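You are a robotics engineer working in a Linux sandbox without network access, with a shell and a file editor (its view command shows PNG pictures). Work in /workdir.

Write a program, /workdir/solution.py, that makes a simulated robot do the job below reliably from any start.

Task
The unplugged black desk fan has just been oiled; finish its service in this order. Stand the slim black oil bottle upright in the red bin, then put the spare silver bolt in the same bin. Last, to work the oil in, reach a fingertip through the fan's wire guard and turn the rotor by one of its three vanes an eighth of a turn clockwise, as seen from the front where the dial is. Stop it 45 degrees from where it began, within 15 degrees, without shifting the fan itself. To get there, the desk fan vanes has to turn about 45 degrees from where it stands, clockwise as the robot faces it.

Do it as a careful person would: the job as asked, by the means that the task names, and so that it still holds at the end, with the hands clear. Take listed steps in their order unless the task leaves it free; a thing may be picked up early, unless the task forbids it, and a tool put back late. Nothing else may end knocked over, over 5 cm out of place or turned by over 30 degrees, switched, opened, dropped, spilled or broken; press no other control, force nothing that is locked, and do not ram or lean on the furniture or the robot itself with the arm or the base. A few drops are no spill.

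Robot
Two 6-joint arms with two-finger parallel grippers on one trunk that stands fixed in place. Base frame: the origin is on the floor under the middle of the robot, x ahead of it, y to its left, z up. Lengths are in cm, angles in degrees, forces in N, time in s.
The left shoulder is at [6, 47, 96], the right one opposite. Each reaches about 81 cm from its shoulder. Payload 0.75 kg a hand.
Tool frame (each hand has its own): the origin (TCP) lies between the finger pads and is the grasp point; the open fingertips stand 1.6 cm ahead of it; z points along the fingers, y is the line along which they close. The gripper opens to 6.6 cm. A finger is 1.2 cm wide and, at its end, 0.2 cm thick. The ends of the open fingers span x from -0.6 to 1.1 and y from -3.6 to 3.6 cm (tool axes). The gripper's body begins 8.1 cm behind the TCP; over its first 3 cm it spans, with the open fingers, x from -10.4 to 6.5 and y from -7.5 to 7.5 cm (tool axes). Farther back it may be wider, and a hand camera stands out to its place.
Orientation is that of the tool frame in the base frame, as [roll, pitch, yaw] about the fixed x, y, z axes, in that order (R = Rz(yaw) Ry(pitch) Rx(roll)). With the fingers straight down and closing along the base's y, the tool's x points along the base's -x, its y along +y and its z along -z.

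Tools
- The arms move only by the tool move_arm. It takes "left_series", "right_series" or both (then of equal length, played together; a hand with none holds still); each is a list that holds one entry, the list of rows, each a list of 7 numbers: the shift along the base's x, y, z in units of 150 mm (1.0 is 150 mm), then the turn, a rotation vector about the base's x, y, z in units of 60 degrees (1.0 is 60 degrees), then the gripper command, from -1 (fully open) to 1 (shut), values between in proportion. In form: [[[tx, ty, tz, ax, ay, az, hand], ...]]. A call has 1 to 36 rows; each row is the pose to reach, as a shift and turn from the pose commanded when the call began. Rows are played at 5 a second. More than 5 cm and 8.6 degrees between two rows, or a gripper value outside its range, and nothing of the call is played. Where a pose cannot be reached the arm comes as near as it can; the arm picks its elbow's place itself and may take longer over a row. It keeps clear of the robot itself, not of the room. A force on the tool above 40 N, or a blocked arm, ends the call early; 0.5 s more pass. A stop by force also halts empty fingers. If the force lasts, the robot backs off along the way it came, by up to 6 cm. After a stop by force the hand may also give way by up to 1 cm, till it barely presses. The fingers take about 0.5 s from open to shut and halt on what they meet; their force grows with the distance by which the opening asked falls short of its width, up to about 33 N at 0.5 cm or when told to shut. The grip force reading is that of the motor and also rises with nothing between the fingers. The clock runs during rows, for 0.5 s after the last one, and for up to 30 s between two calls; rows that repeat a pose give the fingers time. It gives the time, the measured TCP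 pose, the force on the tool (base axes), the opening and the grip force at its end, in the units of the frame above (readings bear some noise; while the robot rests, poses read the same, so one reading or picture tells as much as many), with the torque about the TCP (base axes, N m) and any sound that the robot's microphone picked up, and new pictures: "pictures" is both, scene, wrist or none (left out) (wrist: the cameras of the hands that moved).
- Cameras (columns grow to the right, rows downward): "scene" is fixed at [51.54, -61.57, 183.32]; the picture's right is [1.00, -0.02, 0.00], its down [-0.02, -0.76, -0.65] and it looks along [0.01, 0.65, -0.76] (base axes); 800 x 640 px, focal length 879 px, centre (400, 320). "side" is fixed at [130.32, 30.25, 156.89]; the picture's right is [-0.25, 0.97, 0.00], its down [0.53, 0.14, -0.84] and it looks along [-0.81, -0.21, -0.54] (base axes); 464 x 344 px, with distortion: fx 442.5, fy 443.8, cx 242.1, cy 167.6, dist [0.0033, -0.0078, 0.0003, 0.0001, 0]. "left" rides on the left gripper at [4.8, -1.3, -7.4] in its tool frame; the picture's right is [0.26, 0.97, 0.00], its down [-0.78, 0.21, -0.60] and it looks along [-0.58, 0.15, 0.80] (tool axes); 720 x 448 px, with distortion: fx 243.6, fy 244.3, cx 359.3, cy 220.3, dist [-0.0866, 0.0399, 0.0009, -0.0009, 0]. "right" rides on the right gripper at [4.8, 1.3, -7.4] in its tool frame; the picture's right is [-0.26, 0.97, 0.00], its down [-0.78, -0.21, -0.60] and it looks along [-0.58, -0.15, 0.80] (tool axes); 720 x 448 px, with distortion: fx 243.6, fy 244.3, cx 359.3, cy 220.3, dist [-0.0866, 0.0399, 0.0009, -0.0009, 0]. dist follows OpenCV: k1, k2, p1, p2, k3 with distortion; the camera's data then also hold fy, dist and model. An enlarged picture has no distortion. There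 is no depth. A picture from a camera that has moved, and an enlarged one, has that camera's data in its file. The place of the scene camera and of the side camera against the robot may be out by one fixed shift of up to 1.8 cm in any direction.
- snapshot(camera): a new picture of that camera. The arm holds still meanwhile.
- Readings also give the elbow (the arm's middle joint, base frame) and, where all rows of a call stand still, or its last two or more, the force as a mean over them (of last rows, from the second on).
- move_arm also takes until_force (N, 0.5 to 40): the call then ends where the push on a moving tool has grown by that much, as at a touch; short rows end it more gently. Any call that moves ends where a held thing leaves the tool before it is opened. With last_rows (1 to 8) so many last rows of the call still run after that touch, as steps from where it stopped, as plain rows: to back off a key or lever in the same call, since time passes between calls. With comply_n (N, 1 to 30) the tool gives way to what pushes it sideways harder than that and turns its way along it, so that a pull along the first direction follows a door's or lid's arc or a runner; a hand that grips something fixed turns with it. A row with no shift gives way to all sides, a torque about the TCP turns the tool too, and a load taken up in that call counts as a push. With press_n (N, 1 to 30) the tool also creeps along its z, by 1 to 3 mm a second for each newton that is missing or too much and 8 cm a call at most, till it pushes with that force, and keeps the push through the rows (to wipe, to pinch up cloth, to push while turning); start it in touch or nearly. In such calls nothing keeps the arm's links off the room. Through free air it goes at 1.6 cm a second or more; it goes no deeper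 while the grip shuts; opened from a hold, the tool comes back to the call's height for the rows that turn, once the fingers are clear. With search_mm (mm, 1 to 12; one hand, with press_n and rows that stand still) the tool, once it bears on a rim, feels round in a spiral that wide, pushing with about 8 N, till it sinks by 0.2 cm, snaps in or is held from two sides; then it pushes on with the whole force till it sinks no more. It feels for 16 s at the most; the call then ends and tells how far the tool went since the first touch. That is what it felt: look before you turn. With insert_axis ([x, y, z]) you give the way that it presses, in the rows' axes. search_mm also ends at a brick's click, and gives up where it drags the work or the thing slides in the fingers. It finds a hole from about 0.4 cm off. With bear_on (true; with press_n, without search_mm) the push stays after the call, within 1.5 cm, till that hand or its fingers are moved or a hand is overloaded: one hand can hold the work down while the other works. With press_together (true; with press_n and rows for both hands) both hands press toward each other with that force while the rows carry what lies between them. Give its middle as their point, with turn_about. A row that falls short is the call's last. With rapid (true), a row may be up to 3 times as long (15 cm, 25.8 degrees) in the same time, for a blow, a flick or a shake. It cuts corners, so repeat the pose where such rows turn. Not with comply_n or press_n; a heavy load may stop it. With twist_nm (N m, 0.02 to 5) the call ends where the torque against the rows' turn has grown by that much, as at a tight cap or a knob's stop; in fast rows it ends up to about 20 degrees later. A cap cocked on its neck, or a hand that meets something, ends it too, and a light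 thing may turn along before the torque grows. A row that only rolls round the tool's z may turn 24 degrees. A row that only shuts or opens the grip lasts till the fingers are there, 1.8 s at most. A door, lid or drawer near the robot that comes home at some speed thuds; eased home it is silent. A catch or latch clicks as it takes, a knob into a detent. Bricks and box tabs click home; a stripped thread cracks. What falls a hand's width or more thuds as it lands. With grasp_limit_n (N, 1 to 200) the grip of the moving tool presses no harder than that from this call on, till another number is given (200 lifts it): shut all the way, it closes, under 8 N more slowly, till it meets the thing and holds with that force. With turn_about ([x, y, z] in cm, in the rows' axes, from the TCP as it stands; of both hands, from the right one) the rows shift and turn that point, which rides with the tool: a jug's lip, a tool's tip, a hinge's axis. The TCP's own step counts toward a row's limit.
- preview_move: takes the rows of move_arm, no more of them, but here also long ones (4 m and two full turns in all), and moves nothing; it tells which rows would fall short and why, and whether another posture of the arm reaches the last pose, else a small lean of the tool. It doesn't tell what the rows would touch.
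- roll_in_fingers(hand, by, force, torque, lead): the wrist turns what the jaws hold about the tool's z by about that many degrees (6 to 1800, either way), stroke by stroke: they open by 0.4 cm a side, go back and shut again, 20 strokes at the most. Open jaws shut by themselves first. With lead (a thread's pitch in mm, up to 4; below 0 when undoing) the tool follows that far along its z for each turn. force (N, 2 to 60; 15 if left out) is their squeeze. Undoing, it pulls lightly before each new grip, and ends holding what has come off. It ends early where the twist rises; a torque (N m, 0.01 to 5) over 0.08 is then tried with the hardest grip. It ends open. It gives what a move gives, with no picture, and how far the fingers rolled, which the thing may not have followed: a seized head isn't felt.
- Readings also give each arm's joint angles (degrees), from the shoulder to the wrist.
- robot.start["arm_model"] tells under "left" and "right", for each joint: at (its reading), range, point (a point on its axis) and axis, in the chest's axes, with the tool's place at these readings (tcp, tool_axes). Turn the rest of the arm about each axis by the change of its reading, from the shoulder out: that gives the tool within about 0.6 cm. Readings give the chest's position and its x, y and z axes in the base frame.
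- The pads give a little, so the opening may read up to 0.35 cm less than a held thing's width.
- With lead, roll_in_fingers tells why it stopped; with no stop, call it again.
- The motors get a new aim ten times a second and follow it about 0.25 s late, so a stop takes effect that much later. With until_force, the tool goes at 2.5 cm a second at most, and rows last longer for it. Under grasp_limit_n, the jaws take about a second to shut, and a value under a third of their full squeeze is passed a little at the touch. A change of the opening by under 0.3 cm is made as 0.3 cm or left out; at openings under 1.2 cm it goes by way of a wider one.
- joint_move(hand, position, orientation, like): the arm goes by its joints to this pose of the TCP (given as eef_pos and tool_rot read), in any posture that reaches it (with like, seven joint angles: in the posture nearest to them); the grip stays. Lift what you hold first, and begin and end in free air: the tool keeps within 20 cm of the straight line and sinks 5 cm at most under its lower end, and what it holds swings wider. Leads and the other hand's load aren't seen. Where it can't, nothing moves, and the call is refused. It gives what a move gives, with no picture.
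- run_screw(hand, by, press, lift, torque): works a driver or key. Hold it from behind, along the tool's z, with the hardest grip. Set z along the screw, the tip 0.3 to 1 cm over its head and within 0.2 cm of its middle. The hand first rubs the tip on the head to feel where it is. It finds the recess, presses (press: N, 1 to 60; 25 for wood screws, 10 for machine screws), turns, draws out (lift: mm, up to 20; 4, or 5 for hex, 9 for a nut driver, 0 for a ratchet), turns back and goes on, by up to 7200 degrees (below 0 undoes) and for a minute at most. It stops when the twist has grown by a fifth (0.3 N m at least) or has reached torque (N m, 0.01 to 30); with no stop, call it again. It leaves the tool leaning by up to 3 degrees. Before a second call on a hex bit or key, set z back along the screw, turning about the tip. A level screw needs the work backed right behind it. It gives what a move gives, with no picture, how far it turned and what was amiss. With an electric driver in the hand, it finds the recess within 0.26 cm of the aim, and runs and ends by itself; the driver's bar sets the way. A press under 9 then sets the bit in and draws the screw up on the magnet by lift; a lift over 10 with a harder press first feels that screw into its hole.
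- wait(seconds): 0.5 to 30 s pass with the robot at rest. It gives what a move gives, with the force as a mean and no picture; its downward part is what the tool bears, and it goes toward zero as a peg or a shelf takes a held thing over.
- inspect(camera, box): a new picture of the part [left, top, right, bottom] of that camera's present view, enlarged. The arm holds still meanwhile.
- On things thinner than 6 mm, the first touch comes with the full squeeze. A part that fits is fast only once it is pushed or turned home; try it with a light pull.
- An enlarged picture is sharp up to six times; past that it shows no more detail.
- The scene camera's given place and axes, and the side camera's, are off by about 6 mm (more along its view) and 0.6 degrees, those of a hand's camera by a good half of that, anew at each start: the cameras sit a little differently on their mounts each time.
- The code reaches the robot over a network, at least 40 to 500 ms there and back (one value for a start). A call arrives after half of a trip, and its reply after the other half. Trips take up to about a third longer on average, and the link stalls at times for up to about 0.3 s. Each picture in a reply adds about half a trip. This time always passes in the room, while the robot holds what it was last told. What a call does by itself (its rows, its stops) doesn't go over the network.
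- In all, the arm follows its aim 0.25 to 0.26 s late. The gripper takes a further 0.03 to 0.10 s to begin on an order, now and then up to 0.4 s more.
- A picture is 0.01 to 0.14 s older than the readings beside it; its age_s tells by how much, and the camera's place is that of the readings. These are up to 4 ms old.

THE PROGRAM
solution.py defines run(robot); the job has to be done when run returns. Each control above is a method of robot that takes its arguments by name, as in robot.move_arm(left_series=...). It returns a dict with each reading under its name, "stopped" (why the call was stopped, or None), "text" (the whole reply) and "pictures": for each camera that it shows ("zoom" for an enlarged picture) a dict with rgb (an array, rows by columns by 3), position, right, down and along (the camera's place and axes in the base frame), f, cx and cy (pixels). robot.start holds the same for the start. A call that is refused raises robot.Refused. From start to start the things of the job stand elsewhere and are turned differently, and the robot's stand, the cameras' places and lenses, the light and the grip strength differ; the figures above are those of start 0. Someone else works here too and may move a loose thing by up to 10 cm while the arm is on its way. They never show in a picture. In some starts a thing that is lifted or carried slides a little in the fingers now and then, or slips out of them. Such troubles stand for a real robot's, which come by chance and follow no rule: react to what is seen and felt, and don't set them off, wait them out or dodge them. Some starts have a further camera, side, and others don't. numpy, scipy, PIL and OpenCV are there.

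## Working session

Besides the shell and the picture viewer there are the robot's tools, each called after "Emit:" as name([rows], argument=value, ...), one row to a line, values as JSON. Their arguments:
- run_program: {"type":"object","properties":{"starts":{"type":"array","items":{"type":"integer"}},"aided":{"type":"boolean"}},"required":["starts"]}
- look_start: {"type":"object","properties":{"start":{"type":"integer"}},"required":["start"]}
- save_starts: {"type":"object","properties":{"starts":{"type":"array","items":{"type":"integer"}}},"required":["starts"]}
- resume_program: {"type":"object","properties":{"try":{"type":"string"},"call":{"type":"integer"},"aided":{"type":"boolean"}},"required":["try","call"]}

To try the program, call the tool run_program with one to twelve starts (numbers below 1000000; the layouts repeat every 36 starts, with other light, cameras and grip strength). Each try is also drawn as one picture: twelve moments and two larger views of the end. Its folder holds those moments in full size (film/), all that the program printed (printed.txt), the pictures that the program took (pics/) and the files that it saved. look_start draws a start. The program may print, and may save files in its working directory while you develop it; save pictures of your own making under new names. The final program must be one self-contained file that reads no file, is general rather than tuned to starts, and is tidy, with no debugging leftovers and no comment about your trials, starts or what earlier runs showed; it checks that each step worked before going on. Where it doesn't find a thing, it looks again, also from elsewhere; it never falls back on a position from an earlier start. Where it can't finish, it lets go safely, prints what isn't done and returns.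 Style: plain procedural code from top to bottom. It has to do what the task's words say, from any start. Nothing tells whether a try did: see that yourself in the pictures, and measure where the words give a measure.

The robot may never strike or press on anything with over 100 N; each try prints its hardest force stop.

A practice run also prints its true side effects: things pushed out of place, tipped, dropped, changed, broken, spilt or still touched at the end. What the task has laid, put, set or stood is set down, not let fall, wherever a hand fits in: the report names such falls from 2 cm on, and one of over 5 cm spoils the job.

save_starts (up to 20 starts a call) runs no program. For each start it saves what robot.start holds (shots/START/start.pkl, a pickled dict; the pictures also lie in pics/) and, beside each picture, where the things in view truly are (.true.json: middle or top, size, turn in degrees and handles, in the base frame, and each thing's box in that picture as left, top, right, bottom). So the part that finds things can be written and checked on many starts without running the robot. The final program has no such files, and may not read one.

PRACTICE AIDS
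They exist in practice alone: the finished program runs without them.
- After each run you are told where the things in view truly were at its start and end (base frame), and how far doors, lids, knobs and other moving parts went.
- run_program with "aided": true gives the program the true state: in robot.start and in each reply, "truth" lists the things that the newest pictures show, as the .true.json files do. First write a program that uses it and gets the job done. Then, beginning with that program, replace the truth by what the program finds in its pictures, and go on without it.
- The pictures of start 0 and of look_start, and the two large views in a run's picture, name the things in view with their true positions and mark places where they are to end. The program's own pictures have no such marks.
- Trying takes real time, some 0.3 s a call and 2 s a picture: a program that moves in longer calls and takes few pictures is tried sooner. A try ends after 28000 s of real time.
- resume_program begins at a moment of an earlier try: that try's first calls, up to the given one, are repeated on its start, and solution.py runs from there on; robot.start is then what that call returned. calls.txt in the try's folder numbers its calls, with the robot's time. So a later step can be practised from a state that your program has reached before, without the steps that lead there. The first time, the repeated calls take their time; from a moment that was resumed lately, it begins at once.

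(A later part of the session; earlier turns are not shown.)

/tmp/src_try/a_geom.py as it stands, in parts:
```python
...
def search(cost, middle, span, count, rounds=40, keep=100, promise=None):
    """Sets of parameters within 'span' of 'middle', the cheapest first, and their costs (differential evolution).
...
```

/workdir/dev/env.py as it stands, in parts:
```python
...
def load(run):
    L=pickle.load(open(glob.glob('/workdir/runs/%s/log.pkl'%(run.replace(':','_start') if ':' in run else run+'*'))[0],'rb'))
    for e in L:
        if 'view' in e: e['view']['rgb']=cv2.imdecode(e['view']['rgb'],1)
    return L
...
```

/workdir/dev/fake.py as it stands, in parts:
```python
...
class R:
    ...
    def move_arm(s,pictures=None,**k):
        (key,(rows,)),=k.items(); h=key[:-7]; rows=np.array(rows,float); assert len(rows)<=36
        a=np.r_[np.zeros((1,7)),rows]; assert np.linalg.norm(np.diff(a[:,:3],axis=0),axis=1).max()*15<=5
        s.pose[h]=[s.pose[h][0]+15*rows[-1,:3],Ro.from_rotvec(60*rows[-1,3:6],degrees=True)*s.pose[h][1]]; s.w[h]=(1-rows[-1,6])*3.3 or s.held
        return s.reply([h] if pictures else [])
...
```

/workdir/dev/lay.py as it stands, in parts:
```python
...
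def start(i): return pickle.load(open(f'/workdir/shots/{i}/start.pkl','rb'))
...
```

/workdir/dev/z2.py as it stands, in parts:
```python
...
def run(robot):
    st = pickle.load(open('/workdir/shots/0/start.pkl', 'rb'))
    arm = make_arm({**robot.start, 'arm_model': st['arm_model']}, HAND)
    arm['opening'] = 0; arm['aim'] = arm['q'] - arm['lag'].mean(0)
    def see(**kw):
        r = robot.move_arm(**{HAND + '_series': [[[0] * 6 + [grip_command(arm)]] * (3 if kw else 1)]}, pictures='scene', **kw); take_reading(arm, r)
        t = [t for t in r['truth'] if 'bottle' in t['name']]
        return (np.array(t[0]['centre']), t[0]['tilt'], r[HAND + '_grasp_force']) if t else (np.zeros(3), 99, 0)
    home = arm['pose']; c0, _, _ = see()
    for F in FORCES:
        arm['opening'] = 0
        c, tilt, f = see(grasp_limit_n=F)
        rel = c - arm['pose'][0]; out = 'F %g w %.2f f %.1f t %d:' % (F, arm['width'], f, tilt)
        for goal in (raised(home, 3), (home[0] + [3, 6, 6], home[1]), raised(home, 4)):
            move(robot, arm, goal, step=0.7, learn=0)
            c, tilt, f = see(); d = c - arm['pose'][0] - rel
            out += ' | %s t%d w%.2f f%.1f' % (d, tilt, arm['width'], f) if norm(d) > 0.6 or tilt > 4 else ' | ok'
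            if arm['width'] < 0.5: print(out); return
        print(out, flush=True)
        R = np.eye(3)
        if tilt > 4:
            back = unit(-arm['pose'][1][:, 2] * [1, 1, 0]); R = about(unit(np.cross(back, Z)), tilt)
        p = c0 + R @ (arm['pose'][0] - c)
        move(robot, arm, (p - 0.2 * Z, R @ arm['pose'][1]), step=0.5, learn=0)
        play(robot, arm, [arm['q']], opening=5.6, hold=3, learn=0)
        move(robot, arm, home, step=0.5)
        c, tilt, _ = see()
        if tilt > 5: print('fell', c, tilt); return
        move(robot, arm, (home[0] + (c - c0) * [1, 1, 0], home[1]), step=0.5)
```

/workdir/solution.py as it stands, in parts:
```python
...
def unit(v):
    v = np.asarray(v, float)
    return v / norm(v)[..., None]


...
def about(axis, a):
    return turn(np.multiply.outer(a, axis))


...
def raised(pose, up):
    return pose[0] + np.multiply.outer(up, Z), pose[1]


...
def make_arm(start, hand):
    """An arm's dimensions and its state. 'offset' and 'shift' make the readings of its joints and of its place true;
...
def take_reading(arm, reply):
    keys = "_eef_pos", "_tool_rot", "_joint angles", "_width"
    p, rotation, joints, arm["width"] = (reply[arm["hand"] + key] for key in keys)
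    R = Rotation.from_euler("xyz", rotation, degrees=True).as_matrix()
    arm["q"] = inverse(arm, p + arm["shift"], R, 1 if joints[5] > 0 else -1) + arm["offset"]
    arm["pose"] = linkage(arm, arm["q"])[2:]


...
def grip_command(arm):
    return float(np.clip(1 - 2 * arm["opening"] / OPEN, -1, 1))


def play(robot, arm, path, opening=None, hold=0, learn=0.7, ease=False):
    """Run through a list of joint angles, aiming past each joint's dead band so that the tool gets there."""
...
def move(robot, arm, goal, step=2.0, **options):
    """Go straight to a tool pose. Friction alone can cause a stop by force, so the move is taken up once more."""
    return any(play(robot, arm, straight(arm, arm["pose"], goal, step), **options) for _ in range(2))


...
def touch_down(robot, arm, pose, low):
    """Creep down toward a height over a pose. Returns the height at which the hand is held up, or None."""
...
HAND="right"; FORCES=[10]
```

Emit:
resume_program(try="041_start3323", call=38, aided=true)

```text
start 3323: the program ran to its end; ended at 218 s after 5 calls; force stops 0; side effects: sealed contact oil bottle tipped; picture: runs/047_start3323/film.png
truly, at the start (base frame, cm): sealed contact oil bottle middle [51.4, -12.2, 91.5], turned -6.0 degrees; bolt middle [57.6, -8.5, 85.9], turned -90.0 degrees; rework bin middle [65.9, 18.8, 88.0], turned 172.0 degrees; desk fan vanes middle [69.3, -15.0, 111.5], turned to -0.0 degrees (shut 0.0, open 180.0)
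truly, at the end (base frame, cm): sealed contact oil bottle middle [48.8, -12.0, 86.7], turned -180.0 degrees; rework bin top [65.9, 18.8, 85.3], turned 172.0 degrees; bolt middle [57.6, -8.5, 85.9], turned -90.0 degrees; rework bin middle [65.9, 18.8, 88.0], turned 172.0 degrees; desk fan vanes middle [69.3, -15.0, 111.5], turned to -0.0 degrees (shut 0.0, open 180.0); desk fan speed dial middle [66.5, -15.0, 89.7], turned to 0.0 degrees (shut 0.0, open 120.0); desk fan middle [73.5, -15.0, 104.9], turned -90.0 degrees; desk fan cord middle [81.1, -24.7, 86.1]; desk fan plug middle [83.8, -29.0, 87.1], turned -89.0 degrees; programming jig power switch middle [88.6, -4.0, 89.8], turned to -7.0 degrees (shut -7.0, open 7.0); programming jig flash key middle [88.8, -20.5, 89.6], slid to -0.0 (shut 0.0, open 0.3); flashed board middle [81.0, 13.0, 85.6], turned -90.0 degrees; programming jig test key middle [88.8, -25.0, 89.6], slid to -0.0 (shut 0.0, open 0.3); level sensor middle [78.6, -41.0, 87.5], turned -90.0 degrees
truly, parts that move: desk fan vanes turns from 0 (shut) to 180 (open) degrees: -0 at the start, -0 to -0 on the way, -0 at the end; desk fan speed dial turns from 0 (shut) to 120 (open) degrees: 0 at the start, 0 to 0 on the way, 0 at the end; programming jig power switch turns from -7 (shut) to 7 (open) degrees: -7 at the start, -7 to -7 on the way, -7 at the end; programming jig flash key slides from 0 (shut) to 3 (open) mm: -0 at the start, -0 to -0 on the way, -0 at the end; programming jig test key slides from 0 (shut) to 3 (open) mm: -0 at the start, -0 to -0 on the way, -0 at the end
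F 10 w 3.26 f 12.3 t 0: | [-2.6  0.1 -7.2] t91 w0.00 f26.0
```

```bash
cd /workdir; (cat src/[a-z]_*.py dev/z2.py; echo 'HAND="right"; FORCES=[2.5,2,1.5,1,2,1]') > solution.py
```

```text
(no output)
```

Emit:
resume_program(try="041_start3323", call=38, aided=true)

```text
start 3323: the program ran to its end; ended at 246 s after 21 calls; force stops 0; side effects: sealed contact oil bottle tipped; sealed contact oil bottle on the floor; sealed contact oil bottle was dropped, not set down; sealed contact oil bottle was let fall 89 cm into its place; picture: runs/048_start3323/film.png
truly, at the start (base frame, cm): sealed contact oil bottle middle [51.4, -12.2, 91.5], turned -6.0 degrees; bolt middle [57.6, -8.5, 85.9], turned -90.0 degrees; rework bin middle [65.9, 18.8, 88.0], turned 172.0 degrees; desk fan vanes middle [69.3, -15.0, 111.5], turned to -0.0 degrees (shut 0.0, open 180.0)
truly, at the end (base frame, cm): sealed contact oil bottle middle [41.5, -1.9, 1.8], turned 88.0 degrees; bolt middle [57.6, -8.5, 85.9], turned -90.0 degrees; rework bin middle [65.9, 18.8, 88.0], turned 172.0 degrees; desk fan vanes middle [69.3, -15.0, 111.5], turned to -0.0 degrees (shut 0.0, open 180.0); desk fan speed dial middle [66.5, -15.0, 89.7], turned to 0.0 degrees (shut 0.0, open 120.0); desk fan middle [73.5, -15.0, 104.9], turned -90.0 degrees; desk fan cord middle [81.1, -24.7, 86.1]; desk fan plug middle [83.8, -29.0, 87.1], turned -89.0 degrees; programming jig power switch middle [88.6, -4.0, 89.8], turned to -7.0 degrees (shut -7.0, open 7.0); programming jig flash key middle [88.8, -20.5, 89.6], slid to -0.0 (shut 0.0, open 0.3); programming jig test key middle [88.8, -25.0, 89.6], slid to -0.0 (shut 0.0, open 0.3); flashed board middle [81.0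, 13.0, 85.6], turned -90.0 degrees; level sensor middle [78.6, -41.0, 87.5], turned -90.0 degrees
truly, parts that move: desk fan vanes turns from 0 (shut) to 180 (open) degrees: -0 at the start, -0 to -0 on the way, -0 at the end; desk fan speed dial turns from 0 (shut) to 120 (open) degrees: 0 at the start, 0 to 0 on the way, 0 at the end; programming jig power switch turns from -7 (shut) to 7 (open) degrees: -7 at the start, -7 to -7 on the way, -7 at the end; programming jig flash key slides from 0 (shut) to 3 (open) mm: -0 at the start, -0 to -0 on the way, -0 at the end; programming jig test key slides from 0 (shut) to 3 (open) mm: -0 at the start, -0 to -0 on the way, -0 at the end
F 2.5 w 3.30 f 4.8 t 0: | [ 0.2  0.  -2. ] t4 w3.34 f2.1 | [ 0.3 -0.1 -2.9] t4 w3.31 f1.2 | [ 0.2  0.  -3. ] t3 w3.30 f1.1
F 2 w 3.29 f 1.4 t 0: | ok | ok | [-10.   10.3 -93.8] t90 w0.00 f11.4
```

```bash
cd /workdir; (cat src/[a-z]_*.py dev/z2.py; echo 'HAND="right"; FORCES=[5,5,5,5,6,6,6,6]') > solution.py
```

```text
(no output)
```

Emit:
resume_program(try="041_start3099", call=38, aided=true)

```text
start 3099: the program ran to its end; ended at 285 s after 43 calls; force stops 0; side effects: sealed contact oil bottle tipped; sealed contact oil bottle on the floor; sealed contact oil bottle was dropped, not set down; sealed contact oil bottle was let fall 87 cm into its place; picture: runs/049_start3099/film.png
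truly, at the start (base frame, cm): sealed contact oil bottle middle [51.2, -13.0, 91.5], turned 49.0 degrees; rework bin top [56.9, 12.6, 85.3], turned 113.0 degrees; bolt middle [50.5, -21.2, 85.9], turned 73.0 degrees; rework bin middle [56.9, 12.6, 88.0], turned 113.0 degrees; desk fan vanes middle [69.3, -25.0, 111.5], turned to -0.0 degrees (shut 0.0, open 180.0)
truly, at the end (base frame, cm): sealed contact oil bottle middle [33.5, -7.9, 1.8], turned -89.0 degrees; rework bin top [56.9, 12.6, 85.3], turned 113.0 degrees; bolt middle [50.5, -21.2, 85.9], turned 73.0 degrees; rework bin middle [56.9, 12.6, 88.0], turned 113.0 degrees; desk fan vanes middle [69.3, -25.0, 111.5], turned to -0.0 degrees (shut 0.0, open 180.0); desk fan speed dial middle [66.5, -25.0, 89.7], turned to 0.0 degrees (shut 0.0, open 120.0); desk fan middle [73.5, -25.0, 104.9], turned -90.0 degrees; flashed board middle [81.0, 3.0, 85.6], turned -90.0 degrees; programming jig power switch middle [88.6, -14.0, 89.8], turned to -7.0 degrees (shut -7.0, open 7.0); logger board middle [81.0, 15.0, 85.6], turned -90.0 degrees; returned board middle [90.0, 3.0, 85.6], turned -90.0 degrees; desk fan cord middle [81.1, -34.7, 86.1]; programming jig flash key middle [88.8, -30.5, 89.6], slid to -0.0 (shut 0.0, open 0.3); logger board middle [90.0, 15.0, 85.6], turned -90.0 degrees; desk fan plug middle [83.8, -39.0, 87.1], turned -89.0 degrees; programming jig test key middle [88.8, -35.0, 89.6], slid to -0.0 (shut 0.0, open 0.3)
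truly, parts that move: desk fan vanes turns from 0 (shut) to 180 (open) degrees: -0 at the start, -0 to -0 on the way, -0 at the end; desk fan speed dial turns from 0 (shut) to 120 (open) degrees: 0 at the start, 0 to 0 on the way, 0 at the end; programming jig power switch turns from -7 (shut) to 7 (open) degrees: -7 at the start, -7 to -7 on the way, -7 at the end; programming jig flash key slides from 0 (shut) to 3 (open) mm: -0 at the start, -0 to -0 on the way, -0 at the end; programming jig test key slides from 0 (shut) to 3 (open) mm: -0 at the start, -0 to -0 on the way, -0 at the end
F 5 w 3.37 f 6.7 t 0: | [ 0.   0.1 -2.1] t3 w3.40 f4.2 | [ 0.3  0.4 -2.9] t3 w3.40 f4.4 | [ 0.1  0.1 -2.8] t3 w3.40 f4.7
F 5 w 3.43 f 7.0 t 0: | [ 0.1  0.2 -2.1] t3 w3.46 f3.7 | [ 0.4  0.6 -2.1] t3 w3.46 f4.3 | [ 0.1  0.2 -2.1] t2 w3.46 f4.7
F 5 w 3.37 f 7.3 t 0: | ok | [0.3 0.6 0.1] t0 w3.37 f7.6 | ok
F 5 w 3.33 f 7.3 t 0: | [ 0.2  0.1 -2.7] t7 w3.33 f5.7 | [-20.6  -0.8 -95. ] t90 w0.10 f0.0
```

```bash
cd /workdir; sed 's/for goal in (raised(home, 3), (home\[0\] + \[3, 6, 6\], home\[1\]), raised(home, 4)):/for goal in (raised(home, 7), (home[0] + [3, 6, 8], home[1]), raised(home, 6)):/; s/move(robot, arm, goal, step=0.7, learn=0)/move(robot, arm, goal, step=3, learn=0)/' dev/z2.py > dev/z3.py; (cat src/[a-z]_*.py dev/z3.py; echo 'HAND="right"; FORCES=[5,5,5,5,5,5]') > solution.py
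```

```text
(no output)
```

Emit:
resume_program(try="041_start3099", call=38, aided=true)

```text
start 3099: the program ran to its end; ended at 309 s after 66 calls; force stops 0; side effects: sealed contact oil bottle tipped; sealed contact oil bottle on the floor; sealed contact oil bottle was dropped, not set down; sealed contact oil bottle was let fall 6 cm into its place; picture: runs/050_start3099/film.png
truly, at the start (base frame, cm): sealed contact oil bottle middle [51.2, -13.0, 91.5], turned 49.0 degrees; rework bin top [56.9, 12.6, 85.3], turned 113.0 degrees; bolt middle [50.5, -21.2, 85.9], turned 73.0 degrees; rework bin middle [56.9, 12.6, 88.0], turned 113.0 degrees; desk fan vanes middle [69.3, -25.0, 111.5], turned to -0.0 degrees (shut 0.0, open 180.0)
truly, at the end (base frame, cm): sealed contact oil bottle middle [47.8, -12.3, 1.8], turned 90.0 degrees; rework bin top [56.9, 12.6, 85.3], turned 113.0 degrees; bolt middle [50.5, -21.2, 85.9], turned 73.0 degrees; rework bin middle [56.9, 12.6, 88.0], turned 113.0 degrees; desk fan vanes middle [69.3, -25.0, 111.5], turned to -0.0 degrees (shut 0.0, open 180.0); desk fan speed dial middle [66.5, -25.0, 89.7], turned to 0.0 degrees (shut 0.0, open 120.0); desk fan middle [73.5, -25.0, 104.9], turned -90.0 degrees; flashed board middle [81.0, 3.0, 85.6], turned -90.0 degrees; programming jig power switch middle [88.6, -14.0, 89.8], turned to -7.0 degrees (shut -7.0, open 7.0); desk fan cord middle [81.1, -34.7, 86.1]; logger board middle [81.0, 15.0, 85.6], turned -90.0 degrees; programming jig flash key middle [88.8, -30.5, 89.6], slid to -0.0 (shut 0.0, open 0.3); desk fan plug middle [83.8, -39.0, 87.1], turned -89.0 degrees; returned board middle [90.0, 3.0, 85.6], turned -90.0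 degrees; programming jig test key middle [88.8, -35.0, 89.6], slid to -0.0 (shut 0.0, open 0.3)
truly, parts that move: desk fan vanes turns from 0 (shut) to 180 (open) degrees: -0 at the start, -0 to -0 on the way, -0 at the end; desk fan speed dial turns from 0 (shut) to 120 (open) degrees: 0 at the start, 0 to 0 on the way, 0 at the end; programming jig power switch turns from -7 (shut) to 7 (open) degrees: -7 at the start, -7 to -7 on the way, -7 at the end; programming jig flash key slides from 0 (shut) to 3 (open) mm: -0 at the start, -0 to -0 on the way, -0 at the end; programming jig test key slides from 0 (shut) to 3 (open) mm: -0 at the start, -0 to -0 on the way, -0 at the end
F 5 w 3.37 f 7.2 t 0: | [ 0.7  0.4 -6.3] t0 w1.78 f3.3 | [ 0.9  0.7 -6.3] t1 w1.78 f3.6 | [ 0.9  0.6 -6.1] t3 w1.78 f4.1
F 5 w 3.37 f 7.4 t 0: | ok | [0.3 0.6 0.1] t0 w3.37 f6.9 | ok
F 5 w 3.37 f 6.9 t 0: | ok | [0.3 0.7 0.1] t1 w3.37 f6.5 | ok
F 5 w 3.37 f 7.8 t 0: | ok | [ 0.2  0.7 -0. ] t1 w3.33 f5.7 | ok
F 5 w 3.33 f 6.2 t 0: | ok | [0.4 0.6 0. ] t0 w3.33 f6.8 | ok
F 5 w 3.37 f 7.0 t 0: | [ -3.4   0.7 -95.6] t90 w0.00 f25.8
```

```bash
cd /workdir
cat > dev/z4.py <<'E'


# ---- dev probe: low grip, set-down through a light grip
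import pickle
np.set_printoptions(precision=1, suppress=True)
def run(robot):
    st = pickle.load(open('/workdir/shots/0/start.pkl', 'rb'))
    arm = make_arm({**robot.start, 'arm_model': st['arm_model']}, HAND)
    arm['opening'] = 0; arm['aim'] = arm['q'] - arm['lag'].mean(0)
    def see(**kw):
        r = robot.move_arm(**{HAND + '_series': [[[0] * 6 + [grip_command(arm)]] * (3 if kw else 1)]}, pictures='scene', **kw); take_reading(arm, r)
        t = [t for t in r['truth'] if 'bottle' in t['name']]
        return (np.array(t[0]['centre']), t[0]['tilt'], r[HAND + '_grasp_force']) if t else (np.zeros(3), 99, 0)
    home = raised(arm['pose'], LOW); c0, _, _ = see()
    for F in FORCES:
        play(robot, arm, [arm['q']], opening=6.6, hold=3, learn=0)
        move(robot, arm, raised(home, 0.6), step=0.5); move(robot, arm, home, step=0.5)
        arm['opening'] = 0
        c, tilt, f = see(grasp_limit_n=F)
        if tilt > 8: print('fell', c, tilt); return
        rel = c - arm['pose'][0]; out = 'F %g w %.2f f %.1f t %d dz %.1f:' % (F, arm['width'], f, tilt, rel[2])
        move(robot, arm, raised(home, 3), step=0.7, learn=0)
        c, tilt, f = see(); d = c - arm['pose'][0] - rel
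        out += ' | z %.1f %s t%d w%.2f f%.1f' % (c[2], d, tilt, arm['width'], f)
        if arm['width'] < 0.5: print(out); return
        R = np.eye(3)
        if tilt > 4:
            back = unit(-arm['pose'][1][:, 2] * [1, 1, 0]); R = about(unit(np.cross(back, Z)), tilt)
        spot = c0 + R @ (arm['pose'][0] - c), R @ arm['pose'][1]
        h = touch_down(robot, arm, spot, -3)
        c, tilt, f = see(); d = c - arm['pose'][0] - rel
        print(out, '| touch', h and round(h, 2), 'z %.1f %s t%d w%.2f f%.1f' % (c[2], d, tilt, arm['width'], f), flush=True)
E
(cat src/[a-z]_*.py dev/z4.py; echo 'HAND="right"; LOW=-1.3; FORCES=[6,5,5,4,4,6]') > solution.py
```

```text
(no output)
```

Emit:
resume_program(try="041_start3323", call=38, aided=true)

```text
start 3323: the program ran to its end; ended at 362 s after 128 calls; force stops 0; side effects: sealed contact oil bottle is still touched; picture: runs/051_start3323/film.png
truly, at the start (base frame, cm): sealed contact oil bottle middle [51.4, -12.2, 91.5], turned -6.0 degrees; bolt middle [57.6, -8.5, 85.9], turned -90.0 degrees; rework bin middle [65.9, 18.8, 88.0], turned 172.0 degrees; desk fan vanes middle [69.3, -15.0, 111.5], turned to -0.0 degrees (shut 0.0, open 180.0)
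truly, at the end (base frame, cm): sealed contact oil bottle middle [51.4, -11.9, 91.5], turned -13.0 degrees; bolt middle [57.6, -8.5, 85.9], turned -90.0 degrees; rework bin middle [65.9, 18.8, 88.0], turned 172.0 degrees; desk fan vanes middle [69.3, -15.0, 111.5], turned to -0.0 degrees (shut 0.0, open 180.0); desk fan speed dial middle [66.5, -15.0, 89.7], turned to 0.0 degrees (shut 0.0, open 120.0); desk fan middle [73.5, -15.0, 104.9], turned -90.0 degrees; desk fan cord middle [81.1, -24.7, 86.1]; desk fan plug middle [83.8, -29.0, 87.1], turned -89.0 degrees; programming jig power switch middle [88.6, -4.0, 89.8], turned to -7.0 degrees (shut -7.0, open 7.0); programming jig flash key middle [88.8, -20.5, 89.6], slid to -0.0 (shut 0.0, open 0.3); flashed board middle [81.0, 13.0, 85.6], turned -90.0 degrees; programming jig test key middle [88.8, -25.0, 89.6], slid to -0.0 (shut 0.0, open 0.3); level sensor middle [78.6, -41.0, 87.5], turned -90.0 degrees
truly, parts that move: desk fan vanes turns from 0 (shut) to 180 (open) degrees: -0 at the start, -0 to -0 on the way, -0 at the end; desk fan speed dial turns from 0 (shut) to 120 (open) degrees: 0 at the start, 0 to 0 on the way, 0 at the end; programming jig power switch turns from -7 (shut) to 7 (open) degrees: -7 at the start, -7 to -7 on the way, -7 at the end; programming jig flash key slides from 0 (shut) to 3 (open) mm: -0 at the start, -0 to -0 on the way, -0 at the end; programming jig test key slides from 0 (shut) to 3 (open) mm: -0 at the start, -0 to -0 on the way, -0 at the end
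F 6 w 3.33 f 4.1 t 0 dz 1.7: | z 94.6 [0.1 0.1 0.1] t0 w3.33 f4.4 | touch None z 91.5 [-0.3  0.1  2.3] t0 w3.19 f3.8
F 5 w 3.13 f 6.9 t 0 dz 1.8: | z 94.6 [0.1 0.1 0.1] t0 w3.13 f7.2 | touch 0.09 z 91.5 [0. 0. 0.] t0 w3.13 f6.6
F 5 w 3.35 f 6.4 t 0 dz 1.7: | z 92.9 [-0.2 -0.  -1.6] t1 w3.29 f2.8 | touch -0.31 z 91.5 [-0.3 -0.1 -1.2] t0 w3.22 f4.7
F 4 w 3.25 f 3.9 t 0 dz 1.3: | z 93.9 [0.1 0.  0.2] t0 w3.25 f4.3 | touch None z 91.5 [-0.3  0.   2.8] t0 w3.21 f2.9
F 4 w 3.20 f 4.5 t 0 dz 1.6: | z 94.2 [ 0.  -0.   0.1] t1 w3.20 f4.9 | touch None z 91.5 [-0.2 -0.   2.6] t0 w3.17 f3.8
F 6 w 3.24 f 6.6 t 0 dz 1.3: | z 94.2 [ 0.1 -0.   0.1] t0 w3.24 f6.7 | touch None z 91.5 [-0.2  0.   2.6] t0 w3.20 f4.8
```

```bash
cd /workdir; python3 - <<'E'
import glob,re
out=[]
for f in sorted(glob.glob('runs/0[34][0-9]_*/trace.txt')):
    L=open(f).read().split('\n'); hs=[]
    for l in L:
        m=re.search(r'touch (\S+) off.* w (\S+)',l)
        if m and 2.9<float(m[2])<3.33: hs.append(m[1])
    if hs: out.append(f.split('/')[1].replace('_start',':')+' '+' '.join(hs))
print(' | '.join(out))
E
cat dev/t48.py; cat dev/sim.py | head -60
```

```text
031:21 0.06 0.17 | 032:21 0.03 | 032:44 -0.03 | 032:49 -0.05 | 032:50 -0.03 | 032:56 0.02 | 032:57 0.01 -0.15 | 032:62 -0.02 | 032:65 0.0 | 036:13 0.42 0.07 | 036:14 0.97 -0.15 | 036:26 0.55 -0.07 | 036:32 0.33 -0.1 | 036:34 0.72 0.02 | 036:35 0.38 | 036:71 0.58 0.03 | 037:1 0.83 -0.04 | 037:14 0.05 | 037:16 -0.16 | 037:35 3.32 None | 037:6 -0.32 0.61 0.0 | 037:8 -0.11 0.52 | 038:16 -0.06 -0.11 | 039:2015 0.1 | 039:2037 0.49 | 039:2083 -0.02 0.01 | 039:2106 -0.14 | 039:2129 0.03 | 039:2152 0.12 | 039:2175 0.13 -0.01 | 040:2037 0.16 0.21 | 040:2060 -0.3 0.0 -0.1 | 040:2201 -0.04 | 040:2224 0.04 0.16 | 040:2247 -0.12 -0.01 | 040:2270 0.03 -0.03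 | 040:2293 -0.08 | 040:2316 0.21 | 040:2339 0.17 | 040:2362 0.05
import h10, env
from env import *
G=h10.G; al=h10.al
P=list(h10.PAIRS)
for f in sorted(glob.glob('/workdir/runs/039_*/log.pkl')+glob.glob('/workdir/runs/040_*/log.pkl')):
    n=f.split('/')[-2]
    for e in pickle.load(open(f,'rb')):
        if e['tag']!='hold': continue
        e['view']['rgb']=cv2.imdecode(e['view']['rgb'],1); e['s']=int(n[9:])
        if e['first']: P.append((e,[]))
        else: P[-1][1].append(e)
refs=[see_hold.__globals__.update(STRAY=0,LABEL=0) or see_hold(r['view'],r['hold'],0,2,(-.1,.1),(-1.2,1)) for r,_ in P]
for w in eval(sys.argv[1]):
    see_hold.__globals__.update(LABEL=w[0],STRAY=w[1]); out=[]; T_=[]; Z_=[]
    for (ref,E),(h,pat) in zip(P,refs):
        for e in E[:4]:
            g,_=see_hold(e['view'],h,pat,35,np.maximum(np.array((-2,4) if e['w']>2.7 else (3,6.8))-al(h),(-.5,.5)),(-.75,.75))
            p,R=e['arms'][e['hand']]['pose']; T=tr(e['truth'],'bottle')
            if T is None: continue
            dt=np.degrees(np.arccos((R@g[1])[2].clip(-1,1)))-T['tilt']; dz=(p+R@g[0])[2]-T['centre'][2]; T_.append(dt); Z_.append(dz)
            if abs(dt)>4.5 or abs(dz)>1: out.append('%d/%d:%.0f,%.1f'%(e['s'],e['call'],dt,dz))
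    print(w,'n',len(T_),'med %.2f %.2f rms %.2f'%(np.median(np.abs(T_)),np.median(np.abs(Z_)),np.sqrt(np.mean(np.square(T_)))),*out,flush=True)
"""offline check of the carry paths: ideal arms, true world. sim.py first last"""
from env import *
DUMP=[]
def tworld(i):
    L=lay.layout(i%20); c=lambda n:np.array(L[n]['centre'])
    W=dict(bin=(np.r_[c('bin')[:2],TABLE],about(Z,L['bin']['yaw'])),foot=(c('fan')-FOOT_TO_RIM,np.eye(3)),bottle=(c('bottle'),np.eye(3)),
           bolt=(np.r_[c('bolt')[:2],TABLE+.85],about(Z,L['bolt']['yaw'])@LYING))
    if 20<=i<30:
        fy,bo,bi,bl={20:(-20,(53.4,-8.4),(63.8,6.1,142),(59.5,-25.3,88)),21:(-20,(56.7,-4.7),(67.2,7.1,93),(57.2,-22.4,-15)),22:(-20,(54,-5),(58.2,19.8,107),(57.3,-25.6,114)),23:(-15,(55.3,-.1),(56.1,16.4,-34),(55.8,-17.2,-154)),24:(-20,(51.6,-14.8),(55.7,5.2,78),(50,-25.1,179)),25:(-20,(52.6,-2.7),(61.2,10.9,155),(57.2,-11.2,-152)),26:(-25,(55,-10.5),(54.7,4.9,143),(57,-17.8,4)),27:(-20,(53.8,-10.4),(61.5,17.9,8),(52.6,-19.3,-44)),28:(-20,(55.7,-5.1),(61.2,20.4,-131),(54.6,-28.7,-42)),29:(-25,(53.2,-13.3),(55.3,3.4,-6),(50.7,-21.8,-1))}[i]
        return dict(bin=(np.r_[bi[:2],TABLE],about(Z,bi[2])),foot=(np.array([69.3,fy,111.5])-FOOT_TO_RIM,np.eye(3)),bottle=(np.r_[bo,91.5],np.eye(3)),bolt=(np.r_[bl[:2],85.85],about(Z,bl[2])@LYING))
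    if i>=20:
        r=np.random.default_rng(i); fy=W['foot'][0][1]
        while True:
            W['bin']=(np.array([r.uniform(55,66) if i<1000 else r.uniform(63,70),fy+(r.uniform(24.5,41) if i<1000 else r.uniform(19,32)),TABLE]),about(Z,r.uniform(-180,180)))
            W['bottle']=(np.array([r.uniform(50,62),fy+r.uniform(0,21),TABLE+STANDING]),np.eye(3))
            W['bolt']=(np.array([r.uniform(50.4,59),fy+r.uniform(-10,8),TABLE+.85]),about(Z,r.uniform(-180,180))@LYING)
            if distance('bin',W['bin'],W['foot'][0])>11 and placed(BIN_HULL,*W['bin'])[:,0].min()>TABLE_FRONT and distance('bin',W['bin'],W['bottle'][0]-4*Z)>4.5 and not in_bin(W,'bottle') and min(norm((W[n][0]-W['foot'][0])[:2]) for n in('bottle','bolt'))>14.5 and norm((W['bolt'][0]-W['bottle'][0])[:2])>5.2: break
    return W
def rooms(arm,world,q,opening,load):
    G=strain.__globals__
    got=[]; old=G['tight']
    def spy(room): got.append(np.min(room)); return old(room)
    G['tight']=spy; strain(arm,world,q,opening,load); G['tight']=old
    names=['joint','table','hand','cart']+[n for n in('foot','bin','bottle','bolt') if n in world]
    sc=dict(joint=9,table=.8,hand=.7,cart=.7,foot=1.3,bin=.8,bottle=1,bolt=.7)
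    return {n:g*sc[n] for n,g in zip(names,got)}
def go(arm,world,goal,load,tag):
    DUMP.append((dict(arm),dict(world),goal,load,tag)); path=plan_way(arm,world,goal,load); dense=np.concatenate([np.linspace(a,b,4) for a,b in zip([arm['q']]+list(path),path)])
    r=rooms(arm,world,dense,arm['width'],load); p,R=linkage(arm,dense)[2:]
    s=' '.join('%s %.1f'%(k,v) for k,v in r.items() if v<(2 if k=='joint' else 1.8 if not(load and k=='table') else 1))
    if load and load['name']=='bottle':
        tilt=np.degrees(np.arccos((R@load['hold'][1])[:,2].min())); s+=' tilt %.0f'%tilt*int(tilt>25)
    if load:
        m=p+R@load['hold'][0]; s+=' x %.0f'%m[:,0].min()*int(m[:,0].min()<49.5); s+=' high %.0f'%(m[:,2].max()-TABLE)*int(m[:,2].max()>TABLE+20)
    d=np.abs(goal-arm['q']).max()
    at(arm,goal); return ' [%s %.0f%s]'%(tag,d,' '*bool(s)+s) if s or d>200 and load else ''
def at(arm,q): arm['q']=q; arm['pose']=linkage(arm,q)[2:]
def rest(arm):
    pl=LOOKOUTS[arm['hand']][0]; return inverse(arm,np.array(pl[:3],float),about(Z,pl[3])@about(Y,180-pl[4])@about(Z,pl[5]))
def play_out(i,W=None):
    W=W or tworld(i); s=lay.start(0); arms={h:make_arm(s,h) for h in('left','right')}; out=[]; tried=[]
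    for a in arms.values(): at(a,rest(a))
    for _ in range(7):
        name='bolt' if is_put_away(W,'bottle') else 'bottle'
        if is_put_away(W,name): break
        plan=choose_plan(arms,W,name,tried)
        if plan is None: out.append('NOPLAN '+name); break
        tried.append(route(plan)); arm=plan['arm']; rod=RODS[name]
        pose,hold=taking(arm,name,W[name][0],W[name][1][:,2],*plan['grip']); t='%s:%s%s %.1f a%.1f'%(name[:4],arm['hand'][0],'>'*bool(plan['partner']),plan['cost'],plan['grip'][0])
        arm['width']=arm['opening']=OPEN
        t+=go(arm,W,inverse(arm,*backed(name,pose,rod['looks'][0])),None,'to')
        at(arm,inverse(arm,*raised(pose,3))); arm['width']=3.3 if name=='bottle' else .84; arm['opening']=0; del W[name]
        load=dict(name=name,hold=hold); partner=plan['partner']
        plan=plan_carry(arm,W,name,partner,hold,hindrance(arms,W,name)); t+=' / %.1f'%plan['cost']
        spot=plan['spot']; t+=' f%.1f'%plan['fall']*int(plan['fall']>1.5)
        t+=go(arm,W,inverse(arm,*raised(spot,rod['above']-plan['gap'] if partner is None else 4)),load,'carry')
        if partner is None and name=='bolt': t+=' b%.1f'%rooms(arm,W,inverse(arm,*spot),2.4,load)['bottle']
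        if partner is None and name=='bottle': t+=' @%.0f,%.0f'%tuple((plan['rest'][0]-W['bin'][0])[:2])
        at(arm,inverse(arm,*spot)); W[name]=plan['rest']
        arm['width']=arm['opening']=rod['opening'][0]; at(arm,inverse(arm,*backed(name,spot,12)))
```

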